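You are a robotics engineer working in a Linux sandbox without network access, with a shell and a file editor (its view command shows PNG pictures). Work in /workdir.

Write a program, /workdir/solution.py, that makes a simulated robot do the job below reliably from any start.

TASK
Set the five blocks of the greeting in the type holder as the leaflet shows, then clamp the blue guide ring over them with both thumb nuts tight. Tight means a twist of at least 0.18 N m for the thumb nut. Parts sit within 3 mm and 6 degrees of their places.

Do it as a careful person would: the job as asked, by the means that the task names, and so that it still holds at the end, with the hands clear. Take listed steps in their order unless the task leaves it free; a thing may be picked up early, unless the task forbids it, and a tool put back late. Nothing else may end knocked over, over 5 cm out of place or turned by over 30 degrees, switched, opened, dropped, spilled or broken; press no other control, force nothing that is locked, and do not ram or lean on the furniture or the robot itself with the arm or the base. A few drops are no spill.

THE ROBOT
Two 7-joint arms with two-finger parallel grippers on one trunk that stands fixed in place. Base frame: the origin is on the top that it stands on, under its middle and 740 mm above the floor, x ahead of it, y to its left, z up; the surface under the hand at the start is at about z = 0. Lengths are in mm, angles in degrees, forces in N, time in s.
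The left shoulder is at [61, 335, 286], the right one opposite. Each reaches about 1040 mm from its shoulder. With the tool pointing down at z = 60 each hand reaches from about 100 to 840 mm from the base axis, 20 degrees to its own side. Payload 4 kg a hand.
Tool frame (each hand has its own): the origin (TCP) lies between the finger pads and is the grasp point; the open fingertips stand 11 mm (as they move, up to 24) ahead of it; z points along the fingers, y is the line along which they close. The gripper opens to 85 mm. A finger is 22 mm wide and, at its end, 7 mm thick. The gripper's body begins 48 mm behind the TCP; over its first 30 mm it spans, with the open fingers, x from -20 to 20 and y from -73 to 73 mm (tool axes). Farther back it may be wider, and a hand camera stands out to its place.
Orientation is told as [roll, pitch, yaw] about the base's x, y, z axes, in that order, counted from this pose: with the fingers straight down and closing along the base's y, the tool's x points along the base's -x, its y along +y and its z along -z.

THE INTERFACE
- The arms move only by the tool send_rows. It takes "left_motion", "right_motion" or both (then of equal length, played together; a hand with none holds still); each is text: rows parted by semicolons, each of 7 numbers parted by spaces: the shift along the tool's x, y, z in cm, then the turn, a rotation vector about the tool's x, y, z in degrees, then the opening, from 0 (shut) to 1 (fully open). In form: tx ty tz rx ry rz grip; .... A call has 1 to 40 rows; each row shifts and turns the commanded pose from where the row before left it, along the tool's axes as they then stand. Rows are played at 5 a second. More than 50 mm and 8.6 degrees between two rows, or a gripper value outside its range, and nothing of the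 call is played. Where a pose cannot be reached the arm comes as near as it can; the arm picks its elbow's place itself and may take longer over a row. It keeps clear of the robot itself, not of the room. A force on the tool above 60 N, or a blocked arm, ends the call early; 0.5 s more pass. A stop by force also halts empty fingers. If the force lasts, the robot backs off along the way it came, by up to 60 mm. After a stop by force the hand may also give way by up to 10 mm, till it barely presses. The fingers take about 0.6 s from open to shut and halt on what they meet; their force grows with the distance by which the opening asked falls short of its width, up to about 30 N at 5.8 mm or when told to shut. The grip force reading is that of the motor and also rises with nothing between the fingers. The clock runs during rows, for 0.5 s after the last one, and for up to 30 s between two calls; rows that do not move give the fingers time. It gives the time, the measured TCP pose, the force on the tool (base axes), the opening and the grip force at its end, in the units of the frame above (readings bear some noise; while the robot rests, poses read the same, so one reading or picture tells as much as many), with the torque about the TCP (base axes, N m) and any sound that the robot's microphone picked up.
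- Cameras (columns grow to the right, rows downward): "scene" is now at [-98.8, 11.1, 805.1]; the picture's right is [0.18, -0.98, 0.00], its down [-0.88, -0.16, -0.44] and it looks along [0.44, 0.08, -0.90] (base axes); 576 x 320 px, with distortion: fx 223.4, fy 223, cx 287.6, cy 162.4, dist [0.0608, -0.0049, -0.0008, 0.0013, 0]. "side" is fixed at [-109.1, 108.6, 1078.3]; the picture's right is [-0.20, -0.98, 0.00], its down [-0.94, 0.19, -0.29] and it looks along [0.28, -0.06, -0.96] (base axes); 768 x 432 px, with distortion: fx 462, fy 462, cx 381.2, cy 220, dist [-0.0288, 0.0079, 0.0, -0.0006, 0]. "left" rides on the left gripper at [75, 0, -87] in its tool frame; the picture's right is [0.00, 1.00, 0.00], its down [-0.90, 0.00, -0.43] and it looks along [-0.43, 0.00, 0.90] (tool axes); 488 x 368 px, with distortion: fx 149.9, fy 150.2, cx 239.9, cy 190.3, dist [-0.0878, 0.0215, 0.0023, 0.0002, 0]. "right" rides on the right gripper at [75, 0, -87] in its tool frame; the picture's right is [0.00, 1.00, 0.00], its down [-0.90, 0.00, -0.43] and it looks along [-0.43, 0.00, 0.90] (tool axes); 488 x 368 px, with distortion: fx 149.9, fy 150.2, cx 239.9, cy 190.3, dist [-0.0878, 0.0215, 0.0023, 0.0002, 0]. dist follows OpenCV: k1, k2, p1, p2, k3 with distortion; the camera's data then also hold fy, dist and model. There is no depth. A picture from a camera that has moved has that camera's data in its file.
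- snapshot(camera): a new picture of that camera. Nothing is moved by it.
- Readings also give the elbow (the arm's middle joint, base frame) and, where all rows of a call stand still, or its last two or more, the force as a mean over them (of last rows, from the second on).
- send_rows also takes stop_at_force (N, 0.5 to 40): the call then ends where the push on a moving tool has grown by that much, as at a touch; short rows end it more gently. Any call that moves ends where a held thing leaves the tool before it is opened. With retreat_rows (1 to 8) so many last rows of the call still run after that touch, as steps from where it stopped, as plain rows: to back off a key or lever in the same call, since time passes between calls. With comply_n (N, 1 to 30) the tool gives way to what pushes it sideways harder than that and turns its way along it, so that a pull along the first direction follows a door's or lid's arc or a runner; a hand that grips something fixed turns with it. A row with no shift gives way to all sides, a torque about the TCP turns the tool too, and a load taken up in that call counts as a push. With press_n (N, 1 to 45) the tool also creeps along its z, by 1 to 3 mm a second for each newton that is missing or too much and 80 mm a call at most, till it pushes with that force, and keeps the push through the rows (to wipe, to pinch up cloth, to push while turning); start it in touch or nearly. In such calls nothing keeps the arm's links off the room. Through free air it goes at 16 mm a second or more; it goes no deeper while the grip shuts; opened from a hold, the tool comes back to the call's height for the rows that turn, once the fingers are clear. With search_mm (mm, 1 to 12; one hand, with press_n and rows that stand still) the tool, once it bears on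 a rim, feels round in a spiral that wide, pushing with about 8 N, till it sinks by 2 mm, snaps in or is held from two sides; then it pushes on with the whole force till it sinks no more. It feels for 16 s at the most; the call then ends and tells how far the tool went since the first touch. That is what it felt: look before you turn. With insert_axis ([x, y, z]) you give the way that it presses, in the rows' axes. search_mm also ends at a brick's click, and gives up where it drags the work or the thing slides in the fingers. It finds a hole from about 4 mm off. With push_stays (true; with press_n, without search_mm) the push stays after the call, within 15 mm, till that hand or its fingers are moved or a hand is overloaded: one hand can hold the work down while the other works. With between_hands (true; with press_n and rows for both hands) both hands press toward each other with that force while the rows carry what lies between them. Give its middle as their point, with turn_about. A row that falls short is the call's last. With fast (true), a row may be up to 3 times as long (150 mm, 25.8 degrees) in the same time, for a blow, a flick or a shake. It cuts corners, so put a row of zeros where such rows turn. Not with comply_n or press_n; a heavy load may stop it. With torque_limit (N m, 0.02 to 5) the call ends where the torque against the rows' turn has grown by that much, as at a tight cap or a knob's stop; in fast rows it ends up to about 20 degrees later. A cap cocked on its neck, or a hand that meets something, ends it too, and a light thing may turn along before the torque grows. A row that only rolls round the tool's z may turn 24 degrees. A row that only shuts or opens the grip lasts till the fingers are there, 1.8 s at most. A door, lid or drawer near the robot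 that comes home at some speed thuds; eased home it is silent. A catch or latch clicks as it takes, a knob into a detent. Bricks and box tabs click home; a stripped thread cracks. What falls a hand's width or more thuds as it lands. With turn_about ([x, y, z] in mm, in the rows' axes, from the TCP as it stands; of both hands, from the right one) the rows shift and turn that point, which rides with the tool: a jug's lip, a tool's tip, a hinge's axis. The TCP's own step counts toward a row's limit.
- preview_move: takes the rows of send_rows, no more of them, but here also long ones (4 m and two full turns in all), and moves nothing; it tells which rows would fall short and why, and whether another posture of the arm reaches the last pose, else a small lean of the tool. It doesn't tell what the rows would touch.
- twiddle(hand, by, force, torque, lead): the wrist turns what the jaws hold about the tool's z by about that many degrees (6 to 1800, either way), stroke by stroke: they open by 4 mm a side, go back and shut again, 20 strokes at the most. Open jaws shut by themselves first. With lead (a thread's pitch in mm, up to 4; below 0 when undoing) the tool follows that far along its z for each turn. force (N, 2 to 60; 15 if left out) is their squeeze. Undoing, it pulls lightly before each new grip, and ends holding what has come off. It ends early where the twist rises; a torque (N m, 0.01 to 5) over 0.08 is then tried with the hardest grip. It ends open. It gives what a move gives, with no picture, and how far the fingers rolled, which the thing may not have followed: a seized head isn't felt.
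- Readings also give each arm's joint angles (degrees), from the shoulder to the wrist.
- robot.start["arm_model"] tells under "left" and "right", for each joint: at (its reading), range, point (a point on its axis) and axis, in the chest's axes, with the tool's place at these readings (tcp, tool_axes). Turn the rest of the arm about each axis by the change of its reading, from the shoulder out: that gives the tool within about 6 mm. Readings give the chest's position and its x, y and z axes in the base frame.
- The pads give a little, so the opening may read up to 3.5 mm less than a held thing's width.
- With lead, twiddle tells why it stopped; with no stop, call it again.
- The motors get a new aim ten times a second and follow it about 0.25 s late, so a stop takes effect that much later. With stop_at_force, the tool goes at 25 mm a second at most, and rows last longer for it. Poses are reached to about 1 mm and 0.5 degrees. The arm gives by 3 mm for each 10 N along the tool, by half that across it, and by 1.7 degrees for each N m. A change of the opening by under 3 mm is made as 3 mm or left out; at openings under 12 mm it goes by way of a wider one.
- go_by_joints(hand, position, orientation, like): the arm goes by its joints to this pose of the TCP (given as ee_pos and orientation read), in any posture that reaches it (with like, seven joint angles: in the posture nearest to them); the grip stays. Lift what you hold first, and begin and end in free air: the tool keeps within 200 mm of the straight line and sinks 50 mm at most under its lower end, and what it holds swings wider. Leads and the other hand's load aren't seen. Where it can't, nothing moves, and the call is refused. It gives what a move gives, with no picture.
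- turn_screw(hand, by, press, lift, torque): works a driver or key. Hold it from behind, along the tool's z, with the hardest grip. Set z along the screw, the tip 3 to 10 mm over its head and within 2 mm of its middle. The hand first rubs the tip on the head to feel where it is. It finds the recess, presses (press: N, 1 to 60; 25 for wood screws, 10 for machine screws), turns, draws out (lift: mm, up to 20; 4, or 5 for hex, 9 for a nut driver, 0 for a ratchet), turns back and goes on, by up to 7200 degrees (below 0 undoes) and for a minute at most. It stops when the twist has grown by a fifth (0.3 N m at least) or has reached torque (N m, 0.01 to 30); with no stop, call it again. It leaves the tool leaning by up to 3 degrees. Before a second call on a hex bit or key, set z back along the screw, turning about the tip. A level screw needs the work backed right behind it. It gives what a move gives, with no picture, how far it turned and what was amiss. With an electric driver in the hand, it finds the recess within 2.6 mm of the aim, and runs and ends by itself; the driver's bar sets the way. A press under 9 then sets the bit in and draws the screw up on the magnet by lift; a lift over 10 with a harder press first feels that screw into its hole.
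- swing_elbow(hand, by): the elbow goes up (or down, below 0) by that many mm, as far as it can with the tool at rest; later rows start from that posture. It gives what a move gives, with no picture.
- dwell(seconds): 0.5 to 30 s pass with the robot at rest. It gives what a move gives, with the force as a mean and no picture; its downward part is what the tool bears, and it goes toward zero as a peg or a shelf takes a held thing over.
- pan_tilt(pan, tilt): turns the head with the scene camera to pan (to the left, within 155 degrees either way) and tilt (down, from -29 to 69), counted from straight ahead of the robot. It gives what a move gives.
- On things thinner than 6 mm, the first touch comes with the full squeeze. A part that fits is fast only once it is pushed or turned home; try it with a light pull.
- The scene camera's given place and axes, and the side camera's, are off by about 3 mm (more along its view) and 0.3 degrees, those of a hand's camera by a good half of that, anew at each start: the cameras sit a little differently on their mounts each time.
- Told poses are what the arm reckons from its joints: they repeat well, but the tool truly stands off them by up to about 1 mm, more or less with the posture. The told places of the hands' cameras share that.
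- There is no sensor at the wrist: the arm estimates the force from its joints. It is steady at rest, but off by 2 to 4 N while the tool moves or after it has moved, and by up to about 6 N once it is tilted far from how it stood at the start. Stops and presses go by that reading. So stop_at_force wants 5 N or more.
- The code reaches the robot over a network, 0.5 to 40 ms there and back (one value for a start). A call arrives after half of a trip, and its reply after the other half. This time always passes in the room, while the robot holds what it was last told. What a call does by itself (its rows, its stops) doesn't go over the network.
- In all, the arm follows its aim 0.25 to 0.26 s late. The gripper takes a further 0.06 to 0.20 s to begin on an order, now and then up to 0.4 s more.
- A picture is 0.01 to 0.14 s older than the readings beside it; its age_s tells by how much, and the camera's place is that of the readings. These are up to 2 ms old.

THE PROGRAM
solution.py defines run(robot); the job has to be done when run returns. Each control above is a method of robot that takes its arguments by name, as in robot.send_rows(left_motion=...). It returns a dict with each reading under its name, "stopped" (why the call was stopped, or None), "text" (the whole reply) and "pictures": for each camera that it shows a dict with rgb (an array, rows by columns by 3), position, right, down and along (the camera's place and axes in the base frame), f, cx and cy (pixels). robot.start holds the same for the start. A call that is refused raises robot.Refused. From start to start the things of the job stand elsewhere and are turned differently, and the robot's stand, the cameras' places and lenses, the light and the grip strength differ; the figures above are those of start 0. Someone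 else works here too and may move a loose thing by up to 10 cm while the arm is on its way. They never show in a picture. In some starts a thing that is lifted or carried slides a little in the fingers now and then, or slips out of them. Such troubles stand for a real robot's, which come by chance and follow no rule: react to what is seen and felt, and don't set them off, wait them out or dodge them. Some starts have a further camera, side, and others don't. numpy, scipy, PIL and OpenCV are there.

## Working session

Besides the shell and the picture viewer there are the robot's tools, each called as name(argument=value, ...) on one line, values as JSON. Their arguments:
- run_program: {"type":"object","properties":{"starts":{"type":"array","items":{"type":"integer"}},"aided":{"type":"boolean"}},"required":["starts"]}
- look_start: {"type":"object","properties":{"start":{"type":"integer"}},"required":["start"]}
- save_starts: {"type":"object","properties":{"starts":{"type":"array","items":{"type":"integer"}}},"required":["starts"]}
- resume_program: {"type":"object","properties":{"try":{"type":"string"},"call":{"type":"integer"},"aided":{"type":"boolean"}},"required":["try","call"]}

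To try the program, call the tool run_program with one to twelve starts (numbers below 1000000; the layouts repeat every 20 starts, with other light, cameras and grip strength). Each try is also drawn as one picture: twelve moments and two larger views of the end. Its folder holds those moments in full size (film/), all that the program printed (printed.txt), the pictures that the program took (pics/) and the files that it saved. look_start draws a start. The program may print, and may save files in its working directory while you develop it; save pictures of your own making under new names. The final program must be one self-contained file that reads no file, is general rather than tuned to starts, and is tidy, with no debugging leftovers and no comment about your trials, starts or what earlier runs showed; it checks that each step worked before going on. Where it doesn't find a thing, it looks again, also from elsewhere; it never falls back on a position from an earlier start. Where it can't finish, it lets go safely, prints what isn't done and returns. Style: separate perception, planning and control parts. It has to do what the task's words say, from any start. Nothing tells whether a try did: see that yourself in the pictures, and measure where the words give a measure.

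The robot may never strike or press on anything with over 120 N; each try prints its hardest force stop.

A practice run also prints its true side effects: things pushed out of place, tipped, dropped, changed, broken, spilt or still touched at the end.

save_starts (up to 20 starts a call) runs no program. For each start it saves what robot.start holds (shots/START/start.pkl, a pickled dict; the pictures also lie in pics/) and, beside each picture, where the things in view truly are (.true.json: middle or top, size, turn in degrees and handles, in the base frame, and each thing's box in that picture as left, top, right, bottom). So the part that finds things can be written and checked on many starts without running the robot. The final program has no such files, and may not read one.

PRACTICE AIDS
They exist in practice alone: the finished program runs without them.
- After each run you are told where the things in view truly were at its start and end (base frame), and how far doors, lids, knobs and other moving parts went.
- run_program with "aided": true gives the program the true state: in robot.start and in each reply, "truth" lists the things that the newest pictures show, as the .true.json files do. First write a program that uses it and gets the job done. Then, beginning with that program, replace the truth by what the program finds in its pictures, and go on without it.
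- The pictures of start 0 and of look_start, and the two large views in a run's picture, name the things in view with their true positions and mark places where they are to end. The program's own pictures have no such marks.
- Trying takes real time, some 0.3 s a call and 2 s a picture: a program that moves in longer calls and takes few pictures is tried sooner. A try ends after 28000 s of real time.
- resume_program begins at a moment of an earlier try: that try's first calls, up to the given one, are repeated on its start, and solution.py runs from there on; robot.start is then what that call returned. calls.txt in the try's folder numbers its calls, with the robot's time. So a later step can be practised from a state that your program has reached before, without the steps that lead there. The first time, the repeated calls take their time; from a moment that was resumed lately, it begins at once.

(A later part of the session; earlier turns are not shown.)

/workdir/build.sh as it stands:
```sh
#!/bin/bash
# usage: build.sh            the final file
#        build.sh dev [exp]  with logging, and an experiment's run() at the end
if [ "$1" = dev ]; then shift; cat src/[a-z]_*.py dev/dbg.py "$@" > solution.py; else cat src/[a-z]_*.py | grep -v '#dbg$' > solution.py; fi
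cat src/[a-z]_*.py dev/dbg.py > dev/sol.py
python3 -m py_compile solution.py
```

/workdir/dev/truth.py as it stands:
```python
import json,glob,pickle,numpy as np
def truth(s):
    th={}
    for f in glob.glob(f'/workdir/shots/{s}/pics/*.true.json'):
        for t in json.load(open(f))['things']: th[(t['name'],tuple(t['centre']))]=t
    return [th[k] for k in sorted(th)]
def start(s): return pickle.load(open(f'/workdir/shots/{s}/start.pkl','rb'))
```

```bash
cd /workdir && cat src/f_plan.py
```

```text
# ======================================================================================
# Planning: where a hand can be
# ======================================================================================

UPPER_ARM, FOREARM = 420.8, 314.3
WRIST_LIMIT = 152.0         # of the wrist's turn; beyond it the arm has to swing its elbow out
LEAST_SLANT = 9.0           # of the upper arm; where it stands upright, the shoulder may turn over
HANDY_RADIUS = 460.0        # from an arm's foot, where it has the most freedom
SAFE_HEIGHT = 54.0          # everything on the table is lower than this

TABLE = Solid(Pose((0, 0, -100)), (3000, 3000, 100), margin=1.0)
ROBOT_SOLIDS = [Solid.rod((0, 0, 0), (0, 0, 60), 47), Solid(Pose((0, 0, 80)), (42, 22, 25), margin=2.5),
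                Solid.rod((-5, 0, 100), (-120, 0, 700), 22), Solid.rod((-130, 0, 700), (-130, 0, 950), 120),
                *(Solid.rod((*axis, 0), (*axis, SHOULDER_Z + 55), 52, 6.0) for axis in ARM_AXIS.values())]


def room_solids(leaflet):
    """The leaflet, the wall behind it, and the parts of the robot that stand still."""
    half, top = LEAFLET_WIDTH / 2 + 8, LEAFLET_HEIGHT * np.array([0, LEAFLET_LEAN, 1])
    slope = Pose(top / 2, turn((-np.degrees(np.arctan(LEAFLET_LEAN)), 0, 0)))
    return ROBOT_SOLIDS + [
        Solid(leaflet @ slope @ Pose((0, 35, 0)), (half, 35, np.linalg.norm(top) / 2), margin=7.0),
        Solid(leaflet @ Pose((0, (top[1] + LEAFLET_DEPTH) / 2, top[2] / 2)), (half, (LEAFLET_DEPTH - top[1]) / 2, top[2] / 2), margin=10.0),
        Solid(leaflet @ Pose((0, LEAFLET_DEPTH + 1000, 0)), (3000, 1000, 3000), margin=15.0)]


def solids(world, but=(), margin=2.5):
    return [TABLE] + room_solids(world.leaflet) + [s for t in world.things if t not in but for s in thing_solids(t, margin)]


@lru_cache(maxsize=None)
def hand_balls(opening):
    """Balls (x, y, z, radius) in the tool's frame that fill the hand."""
    half, tip = opening / 2, finger_reach(opening)
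    finger = [(x, half + 3.5, tip - back, 3.5) for x in (-7.5, 0, 7.5) for back in (3.5, 11, 19, 27, 35)]
    finger += [(x, half + out, tip - back, 3.5) for x in (-7, 0, 7) for out, back in ((9, 9), (9, 16), (10.5, 23), (13, 30))]
    for x in (-7, 7):
        finger += [(x, half + 18, tip - 48, 12), (x, 35 + 0.3 * opening, -52, 13), (x, 45 + 0.18 * opening, -72 - 0.15 * opening, 14)]
    finger += [(0, 15, -68, 22), (60, 25, -152, 30)]
    body = [(0, 0, z, 44) for z in (-110, -150, -190, -230, -270, -310)] + [(82, 0, -100, 21), (52, 0, -113, 14)]
    return np.array(finger + [(x, -y, z, r) for x, y, z, r in finger] + body, float)


def outline_points(kind):
    """Points on the outside of a thing, in its own frame."""
    if kind == "ring":
        rim = [RING_OUTER * heading(a) for a in range(0, 360, 20)]
        tabs = [(s * x, y, 0) for s in (1, -1) for x in (52, 63, TAB_END) for y in (-TAB_WIDTH / 2, 0, TAB_WIDTH / 2)]
        return np.array(rim + tabs) - UP * RING_THICK
    if kind == "holder":
        return Edges.rectangle(*PLATE, 7.0, BRIGHT, 0.0, 8.0).points
    return np.vstack([corners(kind) * [x, 1, 1] for x in (1.0, 0.5, 0.0)])


class Posture:
    """How an arm stands with its elbow up, for each of some tool poses."""

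    def __init__(self, side, poses):
        self.axes = np.array([pose.R for pose in poses])
        self.wrists = np.array([pose.p for pose in poses]) - WRIST_TO_TCP * self.axes[..., 2]
        shoulder = np.r_[ARM_AXIS[side], SHOULDER_Z]
        way = self.wrists - shoulder
        self.stretch, self.radius = np.linalg.norm(way, axis=1), np.hypot(way[:, 0], way[:, 1]) + 1e-9
        self.outward = way * [1, 1, 0] / self.radius[:, None]
        spread = np.arccos(np.clip((UPPER_ARM ** 2 + self.stretch ** 2 - FOREARM ** 2) / (2 * UPPER_ARM * self.stretch), -1, 1))
        slant = np.arctan2(self.radius, way[:, 2]) - spread
        self.elbows = shoulder + UPPER_ARM * (self.outward * np.sin(slant)[:, None] + np.outer(np.cos(slant), UP))
        self.slant = np.degrees(slant)

    @cached_property
    def wrist_angles(self):
        """The last three joints, as the right arm counts them: the forearm's roll, the wrist's bend and the wrist's turn."""
        def angle(a, b, axis):
            return np.degrees(np.arctan2((np.cross(a, b) * axis).sum(1), (a * b).sum(1)))

        forearm, along = (self.wrists - self.elbows) / FOREARM, self.axes[..., 2]
        hinge = np.cross(forearm, along)
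        bend = np.degrees(np.arccos(np.clip((forearm * along).sum(1), -1, 1)))
        return angle(np.cross(UP, self.outward), hinge, -forearm), bend, angle(hinge, -self.axes[..., 1], -along)

    def is_possible(self, spare=0.0, least_slant=LEAST_SLANT):
        roll, bend, _ = self.wrist_angles
        return bool(np.all((self.stretch > 246 + spare) & (self.stretch < 724 - spare) & (self.radius > 150) & (self.slant > least_slant)
                           & (bend > 8) & (bend < 112) & (np.abs(roll) < 110)))


def clearances(side, poses, opening, obstacles, load=None):
    """For each pose and solid, the room between the solid and the hand, the forearm and the points of a load."""
    balls = hand_balls(round(opening))
    if load is not None:
        balls = np.vstack([balls, np.c_[load, np.ones(len(load))]])
    arm = Posture(side, poses)
    points = np.concatenate([[pose(balls[:, :3]) for pose in poses], np.stack([arm.elbows, (arm.elbows + arm.wrists) / 2], 1)], 1)
    radii = np.r_[balls[:, 3], 58.0, 45.0]
    return np.array([(solid.distance(points) - radii).min(1) for solid in obstacles]).T


def polar(side, pose):
    """A tool pose as the wrist's radius and azimuth about the arm's foot, the tool's height, the wrist's turn and the lean.
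    The turn is about the last joint's angle: zero with the camera on the side away from the foot."""
    yaw, lean = pose.yaw_and_lean()
    way = (pose.p - WRIST_TO_TCP * pose.R[:, 2])[:2] - ARM_AXIS[side]
    return np.array([np.hypot(*way), bearing(way), pose.p[2], wrap(yaw + 180.0 - bearing(way)), lean[0], lean[1]])


def from_polar(side, radius, azimuth, z, wrist, *lean):
    pose = Pose.tool((*ARM_AXIS[side], z), wrist + azimuth - 180.0, (*lean, 0.0))
    return pose.shifted(radius * heading(azimuth) + WRIST_TO_TCP * pose.R[:, 2] * [1, 1, 0])


def strain(side, pose):
    """How awkward a pose is for the arm; infinite if it is out of reach."""
    arm = Posture(side, [pose])
    wrist, stretch = abs(arm.wrist_angles[2][0]), arm.stretch[0]
    if wrist > WRIST_LIMIT or not arm.is_possible(4.0) or abs(polar(side, pose)[3] - arm.wrist_angles[2][0]) > 90:
        return np.inf
    return (wrist / WRIST_LIMIT) ** 4 + 0.2 * wrist / WRIST_LIMIT + max(0.0, 280 - stretch, stretch - 680) / 60


def way_out(tool):
    """The steepest way up on which the fingers keep their distance from a thing between them, for 1 mm of height."""
    way = UP - tool.R[2, 1] * tool.R[:, 1]
    return way / way[2]


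def can_lower(side, pose, opening, obstacles, height=45.0):
    """Whether the hand can come straight down into this pose."""
    poses = [pose.shifted(way_out(pose) * height * share) for share in (0.0, 0.2, 0.5, 1.0)]
    return all(Posture(side, part).is_possible() and clearances(side, part, opening, obstacles).min() > 0 for part in (poses[:1], poses[1:]))


def lowest_point(pose, opening, load=None):
    balls = hand_balls(round(opening))
    lowest = (pose(balls[:, :3])[:, 2] - balls[:, 3]).min()
    return lowest if load is None else min(lowest, pose(load)[:, 2].min())


def raised(pose, opening, height, load=None, way=UP):
    """The pose, moved up or down till the lowest point of the hand and its load is at this height."""
    return pose.shifted(way * (height - lowest_point(pose, opening, load)))


# ======================================================================================
# Planning: ways from pose to pose
# ======================================================================================

def leg_size(a, b):
    """The number of rows that a leg between two polar places takes at full speed."""
    d = b - a
    tilt = np.hypot(d[4], d[5])
    length = np.linalg.norm([d[0], d[2], np.radians(d[1]) * max(a[0], b[0])]) + np.radians(tilt) * WRIST_TO_TCP
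    return max(length / 44.0, (abs(d[1] + d[3]) + tilt) / 8.0, abs(d[1]) / 6.0, abs(d[3]) / 9.0)


def eased(size):
    """Shares of a leg, one for each row, that begin and end slowly."""
    count = int(np.ceil(size)) + 3
    speeds = np.minimum(np.minimum(np.arange(1, count + 1), np.arange(count, 0, -1)) / 3.0, 1.0)
    return np.cumsum(speeds) / speeds.sum()


def routes(side, start, wrist, goal, opening, obstacles, load=None):
    """Lists of poses that lead from start to goal clear of the obstacles, the shortest first."""
    a, b = polar(side, start), polar(side, goal)
    a[3] = wrist
    at_ends = clearances(side, [start, goal], opening, obstacles, load)
    if at_ends[1].min() < -2.0:
        return
    needed = np.minimum(at_ends.min(0) - 1.0, 7.0)
    least_slant = min(LEAST_SLANT, *Posture(side, [start, goal]).slant) - 1.0
    tried = []
    for lift in (0.0, 25.0, 60.0, 130.0, 250.0):
        level = min(a[2], b[2]) + lift
        first, last = (np.r_[end[:2], max(end[2], level), end[3:]] for end in (a, b))
        tried.append((lift, [a, first, last, b]))
        for radius, share in itertools.product((a[0], b[0], 290.0, 380.0, 480.0, 600.0), (0.0, 0.5, 1.0)):
            via = np.r_[radius, (first + share * (last - first))[1:3]]
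            tried.append((lift, [a, first, np.r_[via, a[3:]], np.r_[via, b[3:]], last, b]))
            tried.append((lift, [a, first, np.r_[radius, first[1:]], np.r_[radius, last[1:]], last, b]))
    legs = [(lift, [(p, q) for p, q in zip(stops, stops[1:]) if np.abs(q - p).max() > 0.01]) for lift, stops in tried]
    seen = set()
    for _, way in sorted(legs, key=lambda w: w[0] / 8 + sum(leg_size(*leg) + 2 for leg in w[1])):
        key = np.round(way).tobytes()
        if key in seen:
            continue
        seen.add(key)
        probes = [from_polar(side, *(p + s * (q - p))) for p, q in way for s in np.linspace(0, 1, int(3 * leg_size(p, q)) + 3)[1:]]
        if not probes:
            yield [goal]
        elif Posture(side, probes).is_possible(-6.0, least_slant) and np.all(clearances(side, probes, opening, obstacles, load) > needed):
            yield [from_polar(side, *(p + s * (q - p))) for p, q in way for s in eased(leg_size(p, q) * (1.0 if load is None else 1.5))]


def parking_poses(side, start, wrist, world, obstacles):
    """Poses high up, the farthest from the head's view of the work first; at last also such with little room."""
    sight = np.linspace(0.4, 1.0, 4)[:, None] * world.leaflet((0, -200, 0))

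    def pose_at(azimuth, turned):
        return from_polar(side, 385.0, azimuth, 470.0, turned, 0.0, 0.0)

    def cost(azimuth):
        return 0.5 * abs(azimuth - polar(side, start)[1]) - min(620.0, *(apart(pose_at(azimuth, 0.0).p, point) for point in sight))

    for room, azimuth in itertools.product((45.0, 15.0), sorted(np.arange(-100.0, 101.0, 8.0), key=cost)):
        poses = (pose_at(azimuth, turned) for turned in sorted(np.arange(-120.0, 121.0, 30.0), key=lambda turned: abs(turned - wrist)))
        yield from itertools.islice((pose for pose in poses if clearances(side, [pose], FULL_OPENING, obstacles).min() > room), 1)


def viewpoints(side, start, wrist, point, world, wanted=None, aside=30.0):
    """Poses from which the hand's camera has a close view of a point, the handiest first. `wanted` is the
    wrist's turn, and `aside` how far the camera is to stand off the plumb line through the point."""
    azimuth = bearing(point[:2] - ARM_AXIS[side])
    options = []
    for turned, off, lean, lift in itertools.product(np.arange(-135.0, 136.0, 22.5), (85.0, 65.0, 40.0, 5.0, -35.0), (0, 15, -15, 30, -30), (0, 40, 90)):
        pose = Pose.tool(point * [1, 1, 0], turned + azimuth - 180.0, lean * heading(azimuth + 90))
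        pose = raised(pose @ Pose((off - CAMERA_AT[0], 0, -SAFE_HEIGHT)), FULL_OPENING, SAFE_HEIGHT + lift)
        slant = abs(off - aside) / 40 + abs(lean) / 12 + lift / 25
        fancy = abs(turned - wrist) / 120 if wanted is None else abs(turned - wanted) / 12
        options.append((slant + fancy + apart(pose.p, start.p) / 400 + (abs(turned) / WRIST_LIMIT) ** 4, pose))
    obstacles = solids(world)
    for _, pose in sorted(options, key=lambda o: o[0]):
        sight = np.linspace(pose(CAMERA_AT), point, 12)[:8]
        if strain(side, pose) < np.inf and clearances(side, [pose], FULL_OPENING, obstacles).min() > 6 \
                and all(solid.distance(sight).min() > 35 for solid in ROBOT_SOLIDS):
            yield pose
```

```bash
cd /workdir && cat runs/020_start14/printed.txt | cut -c1-260; cat runs/020_start14/calls.txt | head -50; diff runs/020_start14/solution.py solution.py | head -50
```

```text
   [7] elbow [ 209. -478.  651.] [ 164.9 -526.1  644. ]
start w0 stretch 416 elbow off 65 q [114. -32. 155. 114.  21.  39. -17.] miss [ 0.4  0.3  0.4  0.   0.  -0.1]
  r340 stretch 358 elbow off 69 q [109. -27. 151. 125.  24.  33. -21.] miss [-0.3  0.7  0.1  0.   0.  -0.1]
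  r310 stretch 329 elbow off 65 q [108. -25. 150. 130.  24.  30. -21.] miss [-0.6  0.5  0.3  0.   0.  -0.1]
  r290 stretch 311 elbow off 62 q [107. -23. 150. 134.  24.  28. -22.] miss [-0.2  0.7  0.   0.   0.  -0.1]
  r275 stretch 297 elbow off 60 q [106. -22. 150. 136.  24.  27. -22.] miss [ 0.4  0.9 -0.4  0.   0.  -0.1]
  r265 stretch 288 elbow off 58 q [105. -21. 149. 138.  24.  26. -22.] miss [ 0.   0.8  0.5  0.   0.  -0.1]
  r255 stretch 279 elbow off 52 q [106. -20. 150. 139.  23.  25. -20.] miss [ 0.1  0.4  0.2  0.   0.  -0.1]
  r245 stretch 270 elbow off 51 q [105. -19. 150. 141.  23.  24. -20.] miss [-0.3  0.4  0.1  0.   0.  -0.1]
  r235 stretch 261 elbow off 49 q [105. -18. 150. 143.  23.  23. -20.] miss [ 0.3  0.5  0.2  0.   0.  -0.1]
  r235 stretch 261 elbow off 49 q [105. -18. 150. 143.  23.  23. -20.] miss [ 0.3  0.5  0.1  0.   0.  -0.1]
  r260 stretch 284 elbow off 55 q [106. -20. 150. 139.  23.  26. -21.] miss [-0.   0.6  0.   0.1  0.1 -0.1]
  r300 stretch 321 elbow off 64 q [107. -24. 150. 132.  24.  30. -22.] miss [-0.1  0.6  0.1  0.1  0.1 -0.1]
  r400 stretch 416 elbow off 77 q [111. -33. 151. 114.  25.  40. -21.] miss [ 0.1  0.2  0.3  0.   0.  -0.1]
start w-90 stretch 415 elbow off 67 q [ 113.  -32.  154.  114.   22.   39. -108.] miss [ 0.1  0.5  0.   0.1 -0.1 -0.1]
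  r340 stretch 357 elbow off 61 q [ 111.  -27.  153.  125.   22.   33. -108.] miss [-0.6  0.5  0.2  0.1 -0.2 -0.1]
  r310 stretch 330 elbow off 57 q [ 109.  -24.  153.  130.   22.   30. -108.] miss [ 0.2  0.3  0.6  0.1 -0.2 -0.1]
  r290 stretch 311 elbow off 55 q [ 108.  -22.  153.  134.   22.   28. -108.] miss [-0.2  0.2 -0.3  0.1 -0.2 -0.1]
  r275 stretch 296 elbow off 53 q [ 108.  -21.  152.  136.   22.   26. -108.] miss [-0.4  0.4 -0.3  0.1 -0.2 -0.1]
  r265 stretch 288 elbow off 51 q [ 107.  -20.  152.  138.   22.   26. -108.] miss [-0.1  0.7 -0.1  0.1 -0.1 -0.1]
  r255 stretch 278 elbow off 49 q [ 107.  -19.  152.  140.   22.   25. -108.] miss [-0.3  0.5 -0.3  0.1 -0.2 -0.1]
  r245 stretch 270 elbow off 47 q [ 106.  -19.  152.  141.   22.   24. -108.] miss [ 0.4  0.6 -0.2  0.1 -0.1 -0.1]
  r235 stretch 260 elbow off 46 q [ 106.  -18.  152.  143.   21.   23. -108.] miss [ 0.2  1.  -0.4  0.1 -0.2 -0.1]
  r235 stretch 260 elbow off 46 q [ 106.  -18.  152.  143.   21.   23. -108.] miss [ 0.2  0.9 -0.5  0.1 -0.1 -0.1]
  r260 stretch 283 elbow off 50 q [ 106.  -20.  151.  139.   22.   25. -108.] miss [-0.4  0.2  0.3  0.1 -0.1 -0.1]
  r300 stretch 320 elbow off 59 q [ 108.  -24.  152.  132.   22.   29. -109.] miss [ 0.1  0.9  0.   0.1 -0.1 -0. ]
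  r400 stretch 415 elbow off 70 q [ 112.  -32.  153.  114.   22.   39. -108.] miss [-0.   0.8 -0.2  0.1 -0.1 -0.1]
   [36] elbow [ 208. -479.  651.] [ 178.8 -508.1  648.2]
start w90 stretch 414 elbow off 42 q [119. -31. 163. 114.  14.  37.  80.] miss [ 0.5  0.2  0.3 -0.1 -0.4 -0.2]
  r340 stretch 357 elbow off 60 q [111. -27. 154. 125.  21.  32.  72.] miss [-0.2  0.1  0.5 -0.1 -0.4 -0.2]
  r310 stretch 328 elbow off 57 q [110. -24. 153. 130.  22.  30.  71.] miss [-0.2  0.7  0.2 -0.1 -0.4 -0.2]
  r290 stretch 309 elbow off 55 q [108. -22. 152. 134.  22.  28.  71.] miss [-0.4  0.9 -0.2 -0.1 -0.4 -0.2]
  r275 stretch 296 elbow off 53 q [108. -21. 152. 136.  22.  26.  71.] miss [ 0.  -0.  -0.4 -0.1 -0.4 -0.2]
  r265 stretch 287 elbow off 52 q [107. -20. 152. 138.  22.  25.  71.] miss [-0.4  0.5 -0.5 -0.  -0.3 -0.2]
  r255 stretch 278 elbow off 50 q [106. -19. 151. 140.  22.  25.  71.] miss [ 0.2  0.2  0.5 -0.  -0.3 -0.2]
  r245 stretch 269 elbow off 48 q [106. -18. 151. 141.  22.  24.  71.] miss [-0.   0.2  0.4 -0.  -0.3 -0.2]
  r235 stretch 260 elbow off 43 q [107. -17. 153. 143.  20.  23.  73.] miss [ 0.1  0.2  0.1 -0.  -0.3 -0.2]
  r235 stretch 260 elbow off 43 q [107. -17. 153. 143.  20.  23.  73.] miss [ 0.2  0.2  0.1 -0.  -0.3 -0.2]
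  r260 stretch 282 elbow off 49 q [108. -20. 152. 139.  21.  25.  72.] miss [ 0.2  0.8 -0.1 -0.  -0.3 -0.2]
  r300 stretch 320 elbow off 57 q [109. -23. 152. 132.  22.  29.  71.] miss [ 0.4  0.5 -0.2 -0.  -0.3 -0.2]
  r400 stretch 414 elbow off 68 q [113. -32. 154. 114.  22.  38.  72.] miss [-0.4  0.6 -0.2  0.1 -0.2 -0.2]
start w-140 stretch 414 elbow off 53 q [ 116.  -31.  159.  114.   18.   38. -153.] miss [-0.   0.3  0.2 -0.  -0.3  0.2]
  r340 stretch 357 elbow off 48 q [ 114.  -26.  158.  125.   18.   32. -154.] miss [-0.3  0.6 -0.4 -0.  -0.3 -0.3]
  r310 stretch 328 elbow off 44 q [ 113.  -23.  158.  130.   17.   29. -154.] miss [-0.5  0.2  0.  -0.  -0.3 -0.3]
  r290 stretch 310 elbow off 42 q [ 112.  -22.  158.  134.   17.   27. -154.] miss [-0.1  0.1 -0.2 -0.  -0.3 -0.3]
  r275 stretch 296 elbow off 41 q [ 112.  -20.  158.  136.   17.   26. -154.] miss [-0.1  0.8 -0.3 -0.  -0.2 -0.3]
  r265 stretch 287 elbow off 39 q [ 111.  -19.  157.  138.   17.   25. -154.] miss [-0.4  0.4  0.5 -0.  -0.3 -0.3]
  r255 stretch 278 elbow off 37 q [ 111.  -19.  157.  139.   17.   24. -154.] miss [-0.3  0.2  0.1 -0.  -0.2 -0.3]
  r245 stretch 269 elbow off 36 q [ 111.  -18.  157.  141.   17.   23. -154.] miss [ 0.1  0.9 -0.4 -0.  -0.2 -0.3]
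  r235 stretch 260 elbow off 34 q [ 110.  -17.  157.  143.   17.   22. -153.] miss [ 0.   0.1 -0.4 -0.  -0.2 -0.3]
  r235 stretch 260 elbow off 35 q [ 110.  -17.  157.  143.   17.   22. -153.] miss [ 0.1  0.1 -0.4  0.1 -0.2 -0.3]
  r260 stretch 283 elbow off 39 q [ 111.  -19.  157.  138.   17.   25. -154.] miss [-0.1  0.1 -0.2  0.1 -0.2 -0.3]
  r300 stretch 320 elbow off 45 q [ 112.  -23.  157.  132.   18.   28. -155.] miss [ 0.1  0.5  0.   0.1 -0.2 -0.3]
  r400 stretch 415 elbow off 52 q [ 116.  -31.  159.  114.   18.   38. -154.] miss [-0.5 -0.3 -0.1  0.1 -0.2 -0.3]
1 0.8 s preview_move
2 4.1 s send_rows
3 4.2 s preview_move
4 8.7 s send_rows
5 8.7 s preview_move
6 14.8 s send_rows
7 17.1 s swing_elbow
8 18.6 s send_rows
9 19.7 s send_rows
10 20.6 s send_rows
11 21.6 s send_rows
12 22.4 s send_rows
13 23.4 s send_rows
14 24.3 s send_rows
15 25.2 s send_rows
16 26.1 s send_rows
17 27.2 s send_rows
18 28.3 s send_rows
19 30.0 s send_rows
20 30.0 s preview_move
21 33.7 s send_rows
22 35.2 s send_rows
23 36.3 s send_rows
24 37.2 s send_rows
25 38.1 s send_rows
26 39.0 s send_rows
27 39.9 s send_rows
28 40.8 s send_rows
29 41.7 s send_rows
30 42.6 s send_rows
31 43.7 s send_rows
32 44.8 s send_rows
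33 46.5 s send_rows
34 46.5 s preview_move
35 52.4 s send_rows
36 55.0 s swing_elbow
37 56.5 s send_rows
38 57.6 s send_rows
39 58.5 s send_rows
40 59.4 s send_rows
41 60.3 s send_rows
42 61.2 s send_rows
43 62.1 s send_rows
44 63.0 s send_rows
45 63.9 s send_rows
46 65.0 s send_rows
47 66.1 s send_rows
48 67.8 s send_rows
49 67.8 s preview_move
50 74.9 s send_rows
137a138,142
> def slide(a, b):
>     """How far two poses differ; a degree counts as half a millimetre."""
>     return np.linalg.norm(a.step_to(b) / [1, 1, 1, 2, 2, 2])
> 
> 
1387c1392
<             if fit.share > 0.6:
---
>             if fit.share > 0.6 or fit.share > 0.4 and slide(fit.pose, holder.pose) < 1.5:
1444c1449
<         known = self.all("rest") + [t for t in self.things if t.kind in SMALL and (t.placed or t.astray or self.track(view, t))]
---
>         known = self.all("rest") + [t for t in self.things if t.kind in SMALL and (t.placed or (t.view if t.astray else self.track(view, t)))]
1573a1579
> LEAST_SLANT = 9.0           # of the upper arm; where it stands upright, the shoulder may turn over
1621,1637c1627,1656
< def posture(side, poses):
<     """For tool poses, with the elbow up: the wrists, the elbows, how far the arm stretches and how far the wrist bends."""
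<     along = np.array([pose.R[:, 2] for pose in poses])
<     wrists = np.array([pose.p for pose in poses]) - WRIST_TO_TCP * along
<     shoulder = np.r_[ARM_AXIS[side], SHOULDER_Z]
<     way = wrists - shoulder
<     stretch, radius = np.linalg.norm(way, axis=1), np.hypot(way[:, 0], way[:, 1]) + 1e-9
<     lift = np.arctan2(way[:, 2], radius) + np.arccos(np.clip((UPPER_ARM ** 2 + stretch ** 2 - FOREARM ** 2) / (2 * UPPER_ARM * stretch), -1, 1))
<     elbows = shoulder + UPPER_ARM * np.c_[way[:, :2] * (np.cos(lift) / radius)[:, None], np.sin(lift)]
<     bend = np.degrees(np.arccos(np.clip(((wrists - elbows) * along).sum(1) / FOREARM, -1, 1)))
<     return wrists, elbows, stretch, bend
< 
< 
< def in_reach(side, poses, spare=0.0):
<     wrists, _, stretch, bend = posture(side, poses)
<     outside = np.linalg.norm(wrists[:, :2] - ARM_AXIS[side], axis=1) > 150
<     return bool(np.all((stretch > 246 + spare) & (stretch < 724 - spare) & (bend < 112) & outside))
---
> class Posture:
>     """How an arm stands with its elbow up, for each of some tool poses."""
> 
>     def __init__(self, side, poses):
>         self.axes = np.array([pose.R for pose in poses])
>         self.wrists = np.array([pose.p for pose in poses]) - WRIST_TO_TCP * self.axes[..., 2]
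>         shoulder = np.r_[ARM_AXIS[side], SHOULDER_Z]
>         way = self.wrists - shoulder
>         self.stretch, self.radius = np.linalg.norm(way, axis=1), np.hypot(way[:, 0], way[:, 1]) + 1e-9
>         self.outward = way * [1, 1, 0] / self.radius[:, None]
>         spread = np.arccos(np.clip((UPPER_ARM ** 2 + self.stretch ** 2 - FOREARM ** 2) / (2 * UPPER_ARM * self.stretch), -1, 1))
>         slant = np.arctan2(self.radius, way[:, 2]) - spread
>         self.elbows = shoulder + UPPER_ARM * (self.outward * np.sin(slant)[:, None] + np.outer(np.cos(slant), UP))
>         self.slant = np.degrees(slant)
> 
```

```bash
cd /workdir && time python3 dev/t7.py 2>&1 | cut -c1-220 | tail -60
```

```text
 0 right [(1.1, 'r'), (1.1, 'r'), (8.3, 'l'), (9.3, 'l')] t1.1 | a | have R(r,0,w36) | heart | day | lovely | ring | nut | nut
 1 left [(1.4, 'l'), (1.4, 'l'), (2.7, 'r'), (3.7, 'r')] t1.1 | a | have R(l,12,w36) | heart | day | lovely | ring | nut | nut
 2 left [(0.1, 'l'), (0.1, 'l'), (5.3, 'r'), (6.3, 'r')] t1.0 | a | have | heart | day | lovely | ring | nut | nut
 3 right [(3.4, 'r'), (4.4, 'r'), (5.5, 'l'), (6.5, 'l')] t1.0 | a | have R(r,12,w36) | heart R(r,12,w14) | day R(r,12,w31) | lovely | ring | nut | nut
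 4 left [(1.8, 'l'), (1.8, 'l'), (21.3, 'r'), (21.3, 'r')] t1.1 | a | have | heart | day | lovely | ring | nut | nut R(l,12,w25)
 5 left [(1.4, 'l'), (1.4, 'l'), (9.9, 'r'), (9.9, 'r')] t1.1 | a | have | heart | day | lovely | ring | nut R(l,12,w25) | nut
 6 left [(1.2, 'l'), (1.2, 'l'), (2.4, 'r'), (3.4, 'r')] t1.0 | a | have | heart | day | lovely R(l,12,w14) | ring | nut | nut
 7 left [(0.7, 'l'), (0.7, 'l'), (19.7, 'r'), (19.7, 'r')] t0.9 | a | have | heart | day | lovely | ring lean12 | nut | nut
 8 right [(3.1, 'r'), (3.1, 'r'), (6.3, 'l'), (6.3, 'l')] t1.0 | a R(r,24,w14) | have | heart R(r,24,w14) | day | lovely | ring | nut | nut
 9 right [(5.7, 'r'), (5.7, 'r'), (9.6, 'l'), (10.6, 'l')] t1.1 | a R(l,12,w14) | have | heart R(r,24,w23) | day | lovely R(r,12,w54) | ring | nut | nut
10 left [(1.4, 'l'), (2.4, 'l'), (15.5, 'r'), (15.5, 'r')] t1.3 | a | have | heart | day | lovely | ring | nut R(l,12,w25) | nut
11 left [(2.4, 'l'), (2.4, 'l'), (11.7, 'r'), (11.7, 'r')] t0.9 | a | have | heart | day | lovely | ring | nut R(l,11,w25) | nut R(l,24,w25)
12 left [(3.6, 'l'), (3.6, 'l'), (7.5, 'r'), (7.5, 'r')] t0.9 | a | have | heart | day | lovely R(l,12,w54) | ring | nut R(l,24,w25) | nut R(l,12,w25)
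13 right [(0.3, 'r'), (0.3, 'r'), (1.4, 'l'), (1.4, 'l')] t1.1 | a | have | heart | day | lovely | ring | nut | nut
14 right [(6.0, 'r'), (7.0, 'r'), (15.5, 'l'), (15.5, 'l')] t1.2 | a R(r,24,w14) | have R(r,12,w14) | heart | day R(r,12,w31) | lovely | ring | nut R(r,24,w25) | nut R(r,12,w25)
15 left [(2.4, 'l'), (2.4, 'l'), (3.8, 'r'), (4.8, 'r')] t1.0 | a R(l,12,w18) | have | heart | day | lovely | ring | nut R(l,12,w25) | nut
16 left [(9.7, 'l'), (9.7, 'l'), (15.2, 'r'), (15.2, 'r')] t1.3 SLIDE l [ 50.  42. -20.] t1.0 | a | have | heart | day | lovely | ring lean12 | nut | nut
17 left [(0.5, 'l'), (0.5, 'l'), (20.1, 'r'), (20.1, 'r')] t1.1 | a | have | heart | day | lovely | ring | nut | nut
18 left [(0.3, 'l'), (1.3, 'l'), (8.7, 'r'), (8.7, 'r')] t1.2 | a | have | heart | day | lovely | ring | nut | nut
19 right [(6.8, 'r'), (6.8, 'r'), (15.1, 'l'), (15.1, 'l')] t1.4 | a R(r,12,w14) | have R(r,24,w14) | heart | day R(l,0,w14) | lovely R(r,12,w54) | ring | nut | nut
real	0m31.043s
user	0m30.954s
sys	0m0.276s
```

```bash
cd /workdir && cp -r src backup/src_$(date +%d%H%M) && (time python3 dev/t20.py 0 60 2>&1 | tail -8 | cut -c1-200); ./build.sh dev
```

```text
 4 ring   z21.0 tilt   0 at holder [0. 2.]: NONE t0.5
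13 a      z26.5 tilt   0 at holder [ 18. -36.]: [r w14 gap6 0>0 left0 e1.0 d76] t0.3
12 heart  z11.5 tilt  90 at holder [ -6. 116.]: [l w23 gap6 0>0 left1 e1.0 d10] [l w14 gap6 30>59 left0 e2.0 d84] t0.7
19 nut    z 7.5 tilt 180 at holder [ 42. -92.]: [r w25 gap5 60>29 left1 e3.7 d177] [r w25 gap5 45>45 left0 e2.3 d0] t1.0
12 have   z26.5 tilt   0 at holder [ 11. -46.]: [l w14 gap6 0>0 left0 e0.9 d92] t0.2
 5 nut    z41.9 tilt  89 at holder [ -7. -11.]: [l w25 gap5 29>59 left0 e2.6 d95] t0.3
17 day    z36.0 tilt  90 at holder [20. 17.]: [l w31 gap6 30>59 left0 e2.5 d98] t0.3
17 lovely z57.0 tilt  94 at holder [ 4. 17.]: [l w14 gap6 34>59 left0 e2.0 d148] t0.1
real	3m49.074s
user	3m47.646s
sys	0m1.500s
```

run_program(starts=[14,18,15,17], aided=true)

```text
start 14: the program ran to its end; ended at 1318 s after 649 calls; force stops 0; side effects: none; picture: runs/021_start14/film.png
truly, at the start (base frame, mm): type holder middle [238.0, -512.0, 22.0], turned 49.0 degrees; have type block middle [210.0, -171.0, 12.0], turned 102.0 degrees; shortest type block middle [137.0, -220.0, 12.0], turned 44.0 degrees; day type block middle [278.0, -296.0, 12.0], turned -99.0 degrees; heart type block middle [237.0, -16.0, 12.0], turned 125.0 degrees; lovely type block middle [316.0, -235.0, 12.0], turned 107.0 degrees; guide ring middle [488.0, -325.0, 15.0], turned -45.0 degrees; thumb nut middle [306.0, -400.0, 8.0], turned -180.0 degrees; thumb nut middle [172.0, -266.0, 8.0], turned -8.0 degrees; leaflet middle [465.0, -29.0, 133.0], turned -41.0 degrees; ring rest middle [488.0, -325.0, 6.0], turned -45.0 degrees
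truly, at the end (base frame, mm): type holder middle [245.0, -509.0, 22.0], turned 49.0 degrees; have type block middle [240.0, -493.0, 18.0], turned 49.0 degrees; shortest type block middle [222.0, -513.0, 18.0], turned 49.0 degrees; day type block middle [263.0, -509.0, 18.0], turned 50.0 degrees; heart type block middle [246.0, -530.0, 18.0], turned 49.0 degrees; lovely type block middle [245.0, -509.0, 18.0], turned 49.0 degrees; guide ring middle [245.0, -508.0, 28.0], turned -131.0 degrees; thumb nut middle [284.0, -464.0, 38.0], turned 127.0 degrees; thumb nut middle [206.0, -555.0, 38.0], turned -69.0 degrees; leaflet middle [465.0, -29.0, 133.0], turned -41.0 degrees
w 0.00 tilt 0.00 tool [ 310.38 -401.82   28.69] yaw -30.00 tilt 167.99 25.8
   [586] view [ 311. -400.   78.]
   [586] holder fit [ 247.18 -504.77   -0.63] yaw 47.70 tilt 0.01 0.72 73 31
   [586] track nut [-0.1 -0.2  0. ] 0.06
   [589] grip nut 26.0 [ 0.2  0.3 -0.1 -0.  -0.  -0.1]
   [593] view [ 364. -421.   83.]
   [593] holder fit [ 247.84 -504.92    0.05] yaw 48.68 tilt 0.00 0.63 51 15
   [595] set down nut -0.0
== checkpoint 597 ['nut'] real 1461
   [597] hint nut [ 360. -420.    8.] 0 0.0 False
   [601] view [ 326. -408.   65.]
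   [601] holder fit [ 247.49 -505.21   -0.07] yaw 48.51 tilt 0.00 0.7 56 18
   [601] track nut [ 0.1  0.5 -0. ] 0.059
   [601] move nut right True False 0 from [ 360.25 -419.36    7.49] yaw -0.10 tilt 0.00 to [ 287.56 -460.39   37.86] yaw 2.70 tilt 0.01 tool [ 360.25 -419.36   27.95] yaw -30.10 tilt 180.00 25.8
   [605] view [ 360. -418.   77.]
   [605] holder fit [ 244.13 -509.52   -0.03] yaw 48.90 tilt 0.00 0.57 44 21
   [605] track nut [ 0.2 -0.2  0. ] 0.059
   [608] grip nut 26.0 [ 0.1 -0.  -0.3  0.1  0.  -0. ]
   [609] likeness 0.95
   [609] in hand nut [ 1.69  1.33  0.    0.   -0.    0.  ]
   [613] view [ 255. -440.   82.]
   [613] holder fit [ 245.43 -509.23    0.32] yaw 48.55 tilt 0.01 0.88 64 37
   [613] likeness 0.96
   [613] in hand nut [ 0.07 -0.27  0.    0.   -0.   -0.  ]
   [617] settle [-0.01 -0.34  0.03  0.13 -0.17  0.05]
   [618] view [ 284. -460.   75.]
   [618] likeness 0.96
   [618] in hand nut [-0.12  0.19  0.   -0.    0.   -0.  ]
   [620] peck [0. 0.] [ 0.3  0.1 12.4 -0.1  0.2 -0. ]
   [623] peck [0.6 0. ] [ 0.9 -0.4 12.4 -0.1  0.2 -0. ]
   [626] peck [-0.6  0. ] [ 0.   0.2 12.6 -0.1  0.2 -0. ]
   [629] peck [0.  0.6] [-0.4 -0.9 12.3 -0.1  0.2 -0. ]
   [632] peck [-0.  -0.6] [ 0.   0.4 12.6 -0.1  0.2 -0. ]
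   [635] peck [0.8 0.8] [ 0.  -1.3  5.2 -0.1  0.2 -0. ]
   [636] twiddle [ 283.7 -463.4   64.1] 38.9 1172.4 ['fingers rolled: 960.0', 'strokes: 6']
   [638] twiddle [ 284.5 -464.3   60.1] 38.9 1245.0 ['fingers rolled: 900.0', 'strokes: 6']
   [639] STOP the twist at the wrist rose to the torque asked for
   [639] twiddle [ 283.9 -463.5   60.3] 39.5 1285.2 ['fingers rolled: 320.0', 'strokes: 4']
   [640] STOP the twist at the wrist rose to the torque asked for
   [640] twiddle [ 284.3 -463.9   60. ] 38.4 1302.8 ['fingers rolled: 0.0', 'strokes: 2']
   [646] pressed -0.7
== checkpoint 647 [] real 1734
== checkpoint 647 [] real 1734
Done: the greeting is set, and the ring is clamped with both nuts tight.

start 18: the program ran to its end; ended at 807 s after 306 calls; force stops 0; side effects: none; picture: runs/021_start18/film.png
truly, at the start (base frame, mm): type holder middle [221.0, -173.0, 22.0], turned 180.0 degrees; have type block middle [354.0, 173.0, 12.0], turned 44.0 degrees; shortest type block middle [404.0, 277.0, 12.0], turned 133.0 degrees; day type block middle [122.0, -35.0, 12.0], turned -80.0 degrees; heart type block middle [382.0, 86.0, 12.0], turned -155.0 degrees; lovely type block middle [233.0, 32.0, 12.0], turned -133.0 degrees; guide ring middle [396.0, -306.0, 15.0], turned -92.0 degrees; thumb nut middle [310.0, -70.0, 8.0], turned 96.0 degrees; thumb nut middle [309.0, -258.0, 8.0], turned 78.0 degrees; ring rest middle [396.0, -306.0, 6.0], turned -92.0 degrees; leaflet middle [603.0, -31.0, 133.0], turned -93.0 degrees
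truly, at the end (base frame, mm): type holder middle [221.0, -173.0, 22.0], turned 180.0 degrees; have type block middle [212.0, -188.0, 18.0], turned 180.0 degrees; shortest type block middle [239.0, -188.0, 18.0], turned 180.0 degrees; day type block middle [209.0, -159.0, 18.0], turned 179.0 degrees; heart type block middle [236.0, -159.0, 18.0], turned 179.0 degrees; lovely type block middle [221.0, -173.0, 18.0], turned 179.0 degrees; guide ring middle [221.0, -174.0, 28.0], turned 0.0 degrees; thumb nut middle [281.0, -174.0, 38.0], turned 69.0 degrees; thumb nut middle [161.0, -173.0, 38.0], turned 52.0 degrees
] [ 0.3 -0.2 12.5  0.1 -0.2 -0.3]
   [250] peck [0.6 0. ] [ 0.5 -0.8 13.1  0.1 -0.2 -0.3]
   [253] peck [-0.6  0. ] [-0.   0.8  6.   0.1 -0.1 -0.3]
   [254] twiddle [ 160.  -173.4   62.6] 38.7 420.3 ['fingers rolled: 920.0', 'strokes: 6']
   [255] twiddle [ 160.3 -172.8   60.3] 39.2 491.7 ['fingers rolled: 910.0', 'strokes: 6']
   [256] STOP the twist at the wrist rose to the torque asked for
   [256] twiddle [ 160.6 -172.1   58.7] 38.5 540.0 ['fingers rolled: 361.0', 'strokes: 5']
   [257] STOP the twist at the wrist rose to the torque asked for
   [257] twiddle [ 160.7 -172.1   58.7] 38.5 551.3 ['fingers rolled: 2.0', 'strokes: 2']
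   [263] pressed 0.4
== checkpoint 264 ['nut'] real 792
== checkpoint 264 ['nut'] real 792
   [264] move nut left True False 0 from [363.8  -44.1    7.49] yaw -0.00 tilt 0.00 to [ 280.71 -174.44   38.38] yaw -0.43 tilt 0.00 tool [363.8  -44.1   27.95] yaw -60.00 tilt 180.00 25.8
   [268] view [363. -44.  77.]
   [268] holder fit [ 225.35 -174.03   -0.38] yaw 179.83 tilt 0.01 0.78 76 30
   [268] track nut [0.2 0.2 0. ] 0.057
   [272] grip nut 26.0 [-0.4  0.8 -0.2  0.   0.1  0.1]
   [273] likeness 0.98
   [273] in hand nut [-0.59 -0.57 -0.    0.    0.   -0.  ]
   [277] view [ 267. -144.   81.]
   [277] holder fit [ 220.44 -173.92    0.28] yaw 179.73 tilt 0.01 0.98 44 28
   [277] likeness 0.99
   [277] in hand nut [-0.22 -0.01  0.    0.    0.    0.  ]
   [280] view [ 228. -140.   81.]
   [280] holder fit [ 220.88 -174.15    0.03] yaw 179.64 tilt 0.01 1.0 79 41
   [284] settle [ 0.33 -0.38  0.63  0.3   0.07 -0.06]
   [285] view [ 280. -175.   74.]
   [285] likeness 0.99
   [285] in hand nut [-0.12 -0.18  0.    0.    0.   -0.  ]
   [287] peck [0. 0.] [-0.1  0.9 12.1 -0.3 -0.1  0.1]
   [290] peck [0.6 0. ] [-0.2 -0.5 13.  -0.3 -0.1  0.1]
   [293] peck [-0.6  0. ] [-0.1  1.5  6.  -0.3 -0.1  0.1]
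   [294] twiddle [ 280.3 -173.7   62.6] 38.7 660.5 ['fingers rolled: 920.0', 'strokes: 6']
   [295] twiddle [ 280.7 -174.    61.4] 38.5 731.7 ['fingers rolled: 900.0', 'strokes: 6']
   [296] STOP the twist at the wrist rose to the torque asked for
   [296] twiddle [ 280.8 -173.9   60.6] 38.5 772.3 ['fingers rolled: 334.0', 'strokes: 4']
   [297] STOP the twist at the wrist rose to the torque asked for
   [297] twiddle [ 281.3 -173.8   60.1] 38.5 790.4 ['fingers rolled: 1.0', 'strokes: 2']
   [303] pressed 0.1
== checkpoint 304 [] real 1174
== checkpoint 304 [] real 1174
Done: the greeting is set, and the ring is clamped with both nuts tight.

start 15: the program ran to its end; ended at 942 s after 372 calls; force stops 0; side effects: none; picture: runs/021_start15/film.png
truly, at the start (base frame, mm): type holder middle [415.0, 174.0, 22.0], turned 29.0 degrees; have type block middle [637.0, 353.0, 12.0], turned 145.0 degrees; shortest type block middle [275.0, 258.0, 12.0], turned -124.0 degrees; day type block middle [541.0, 343.0, 12.0], turned 62.0 degrees; heart type block middle [491.0, 294.0, 12.0], turned -127.0 degrees; lovely type block middle [375.0, 296.0, 12.0], turned -63.0 degrees; guide ring middle [299.0, 14.0, 15.0], turned -139.0 degrees; thumb nut middle [224.0, 145.0, 8.0], turned -4.0 degrees; thumb nut middle [313.0, 218.0, 8.0], turned -158.0 degrees; ring rest middle [299.0, 14.0, 6.0], turned -139.0 degrees; leaflet middle [582.0, 61.0, 133.0], turned -135.0 degrees
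truly, at the end (base frame, mm): type holder middle [414.0, 173.0, 22.0], turned 29.0 degrees; have type block middle [415.0, 190.0, 18.0], turned 29.0 degrees; shortest type block middle [391.0, 177.0, 18.0], turned 29.0 degrees; day type block middle [431.0, 166.0, 18.0], turned 29.0 degrees; heart type block middle [407.0, 153.0, 18.0], turned 29.0 degrees; lovely type block middle [414.0, 173.0, 18.0], turned 29.0 degrees; guide ring middle [413.0, 173.0, 28.0], turned 29.0 degrees; thumb nut middle [466.0, 202.0, 38.0], turned 1.0 degrees; thumb nut middle [361.0, 144.0, 38.0], turned 160.0 degrees
  [309] view [227. 140.  78.]
   [309] holder fit [413.36 172.57  -0.  ] yaw 28.84 tilt 0.00 0.98 42 13
   [309] track nut [-0.5 -0.5 -0. ] 0.054
   [312] grip nut 26.1 [-0.4  0.1 -0.   0.  -0.1 -0.1]
   [316] view [303. 117.  83.]
   [316] holder fit [412.97 172.8    0.14] yaw 28.96 tilt 0.01 0.53 48 23
   [318] set down nut -0.1
== checkpoint 320 ['nut'] real 997
   [320] hint nut [300. 120.   8.] 0 0.0 False
   [324] view [272. 142.  65.]
   [324] holder fit [413.33 172.85  -0.02] yaw 29.13 tilt 0.02 0.78 60 40
   [324] track nut [-0.5 -1.2 -0. ] 0.109
   [324] move nut left True False 0 from [299.43 118.93   7.5 ] yaw -0.12 tilt 0.00 to [465.75 202.07  38.46] yaw 29.13 tilt 0.02 tool [299.43 118.93  27.96] yaw -45.12 tilt 180.00 25.8
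   [328] view [298. 118.  77.]
   [328] holder fit [413.79 173.54  -0.53] yaw 29.11 tilt 0.01 0.75 79 38
   [328] track nut [-0.1  0.4  0. ] 0.065
   [331] grip nut 25.7 [-0.4  0.1  0.2 -0.1 -0.1  0.1]
   [332] likeness 0.96
   [332] in hand nut [ 0.14 -0.42  0.   -0.   -0.    0.  ]
   [336] view [431. 211.  82.]
   [336] holder fit [413.31 172.04   0.07] yaw 29.26 tilt 0.00 0.98 47 32
   [336] likeness 0.97
   [336] in hand nut [ 0.    0.14  0.    0.   -0.    0.  ]
   [339] view [381. 186.  82.]
   [339] holder fit [413.22 171.99   0.03] yaw 29.17 tilt 0.01 0.93 63 34
   [342] settle [-0.09  0.17 -0.06  0.01  0.    0.07]
   [343] view [464. 200.  75.]
   [343] likeness 0.97
   [343] in hand nut [-0.   -0.14  0.    0.   -0.    0.  ]
   [345] peck [0. 0.] [ 0.2 -0.3 12.7 -0.  -0.  -0.1]
   [348] peck [0.6 0. ] [ 0.7 -0.5 12.8 -0.  -0.  -0.1]
   [351] peck [-0.6  0. ] [-0.3 -0.1 12.6 -0.  -0.  -0.1]
   [354] peck [0.  0.6] [-0.  -0.8 12.5 -0.  -0.  -0.1]
   [357] peck [-0.  -0.6] [ 0.9  1.1  5.6 -0.  -0.  -0.1]
   [358] twiddle [466.  202.1  63.6] 38.2 770.0 ['fingers rolled: 940.0', 'strokes: 6']
   [359] twiddle [466.  202.6  61.6] 38.2 841.5 ['fingers rolled: 900.0', 'strokes: 6']
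   [360] STOP the twist at the wrist rose to the torque asked for
   [360] twiddle [466.6 202.1  60.6] 38.2 880.8 ['fingers rolled: 312.0', 'strokes: 4']
   [361] twiddle [466.3 202.3  60.5] 38.2 906.3 ['fingers rolled: 120.0', 'strokes: 4']
   [362] STOP the twist at the wrist rose to the torque asked for
   [362] twiddle [466.2 202.2  60.8] 38.2 926.7 ['fingers rolled: 0.0', 'strokes: 2']
   [367] pressed -0.2
== checkpoint 368 [] real 1454
== checkpoint 368 [] real 1454
Done: the greeting is set, and the ring is clamped with both nuts tight.

start 17: the program ran to its end; ended at 985 s after 324 calls; force stops 0; side effects: none; picture: runs/021_start17/film.png
truly, at the start (base frame, mm): type holder middle [427.0, 361.0, 22.0], turned -3.0 degrees; have type block middle [413.0, 544.0, 12.0], turned -36.0 degrees; shortest type block middle [618.0, 440.0, 12.0], turned -137.0 degrees; day type block middle [525.0, 616.0, 12.0], turned 111.0 degrees; heart type block middle [547.0, 268.0, 12.0], turned -116.0 degrees; lovely type block middle [600.0, 495.0, 12.0], turned -106.0 degrees; guide ring middle [335.0, 115.0, 15.0], turned -126.0 degrees; thumb nut middle [443.0, 206.0, 8.0], turned -43.0 degrees; thumb nut middle [374.0, 13.0, 8.0], turned 75.0 degrees; ring rest middle [335.0, 115.0, 6.0], turned -126.0 degrees; leaflet middle [666.0, 187.0, 133.0], turned -135.0 degrees
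truly, at the end (base frame, mm): type holder middle [427.0, 360.0, 22.0], turned -3.0 degrees; have type block middle [417.0, 347.0, 18.0], turned 177.0 degrees; shortest type block middle [444.0, 345.0, 18.0], turned 177.0 degrees; day type block middle [416.0, 375.0, 18.0], turned 177.0 degrees; heart type block middle [443.0, 374.0, 18.0], turned 177.0 degrees; lovely type block middle [427.0, 361.0, 18.0], turned 177.0 degrees; guide ring middle [427.0, 361.0, 28.0], turned -3.0 degrees; thumb nut middle [367.0, 363.0, 38.0], turned -27.0 degrees; thumb nut middle [487.0, 358.0, 38.0], turned 98.0 degrees
19  0.    0.   -0.    0.  ]
   [269] peck [0. 0.] [-0.1 -0.7  6.1  0.1  0.2 -0.1]
   [270] twiddle [367.  364.1  62.5] 38.3 431.9 ['fingers rolled: 950.0', 'strokes: 6']
   [271] twiddle [367.  363.8  61.7] 38.3 503.8 ['fingers rolled: 900.0', 'strokes: 6']
   [272] STOP the twist at the wrist rose to the torque asked for
   [272] twiddle [367.  363.5  61.3] 38.0 552.9 ['fingers rolled: 321.0', 'strokes: 5']
   [273] twiddle [367.1 363.5  61.9] 39.7 587.1 ['fingers rolled: 120.0', 'strokes: 5']
   [274] twiddle [367.  363.7  65. ] 38.3 653.7 ['fingers rolled: 570.0', 'strokes: 7']
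   [276] STOP the twist at the wrist rose to the torque asked for
   [276] twiddle [366.7 363.5  60.7] 38.3 709.3 ['fingers rolled: 114.0', 'strokes: 7']
   [282] pressed -0.0
== checkpoint 283 ['nut'] real 1079
== checkpoint 283 ['nut'] real 1079
   [283] move nut left True False 0 from [373.51  14.07   7.5 ] yaw -0.00 tilt 0.00 to [487.42 358.22  38.31] yaw 42.06 tilt 0.01 tool [373.51  14.07  27.96] yaw -45.00 tilt 180.00 25.8
   [287] view [375.  14.  76.]
   [287] track nut [ 0.4 -0.6  0. ] 0.07
   [291] grip nut 26.1 [ 0.4 -0.3  0.   0.1  0.2 -0.1]
   [292] likeness 0.96
   [292] in hand nut [-0.07  0.5   0.   -0.   -0.   -0.  ]
   [296] view [454. 361.  81.]
   [296] holder fit [425.74 361.58   0.04] yaw 177.00 tilt 0.00 0.58 36 33
   [296] likeness 0.95
   [296] in hand nut [-0.    0.14  0.   -0.    0.   -0.  ]
   [299] view [394. 359.  81.]
   [299] holder fit [426.75 361.18   0.07] yaw 177.42 tilt 0.00 0.93 63 42
   [303] settle [-0.14 -0.39 -0.33  0.09 -0.1   0.02]
   [304] view [489. 360.  75.]
   [304] likeness 0.96
   [304] in hand nut [-0.07 -0.21  0.   -0.    0.   -0.  ]
   [306] peck [0. 0.] [ 0.4  0.2 12.7 -0.1  0.1 -0. ]
   [309] peck [0.6 0. ] [ 0.9  0.4 12.7  0.1 -0.3 -0. ]
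   [312] peck [-0.6  0. ] [-0.7 -0.6  5.7 -0.  -0.3 -0. ]
   [313] twiddle [486.1 357.7  61.9] 39.1 824.3 ['fingers rolled: 930.0', 'strokes: 6']
   [314] twiddle [485.9 357.5  61. ] 38.9 896.2 ['fingers rolled: 900.0', 'strokes: 6']
   [315] STOP the twist at the wrist rose to the torque asked for
   [315] twiddle [486.2 357.7  60.2] 39.7 936.2 ['fingers rolled: 333.0', 'strokes: 4']
   [316] STOP the twist at the wrist rose to the torque asked for
   [316] twiddle [486.2 357.5  60.3] 38.9 971.6 ['fingers rolled: 58.0', 'strokes: 4']
   [321] pressed -0.2
== checkpoint 322 [] real 1472
== checkpoint 322 [] real 1472
Done: the greeting is set, and the ring is clamped with both nuts tight.
```

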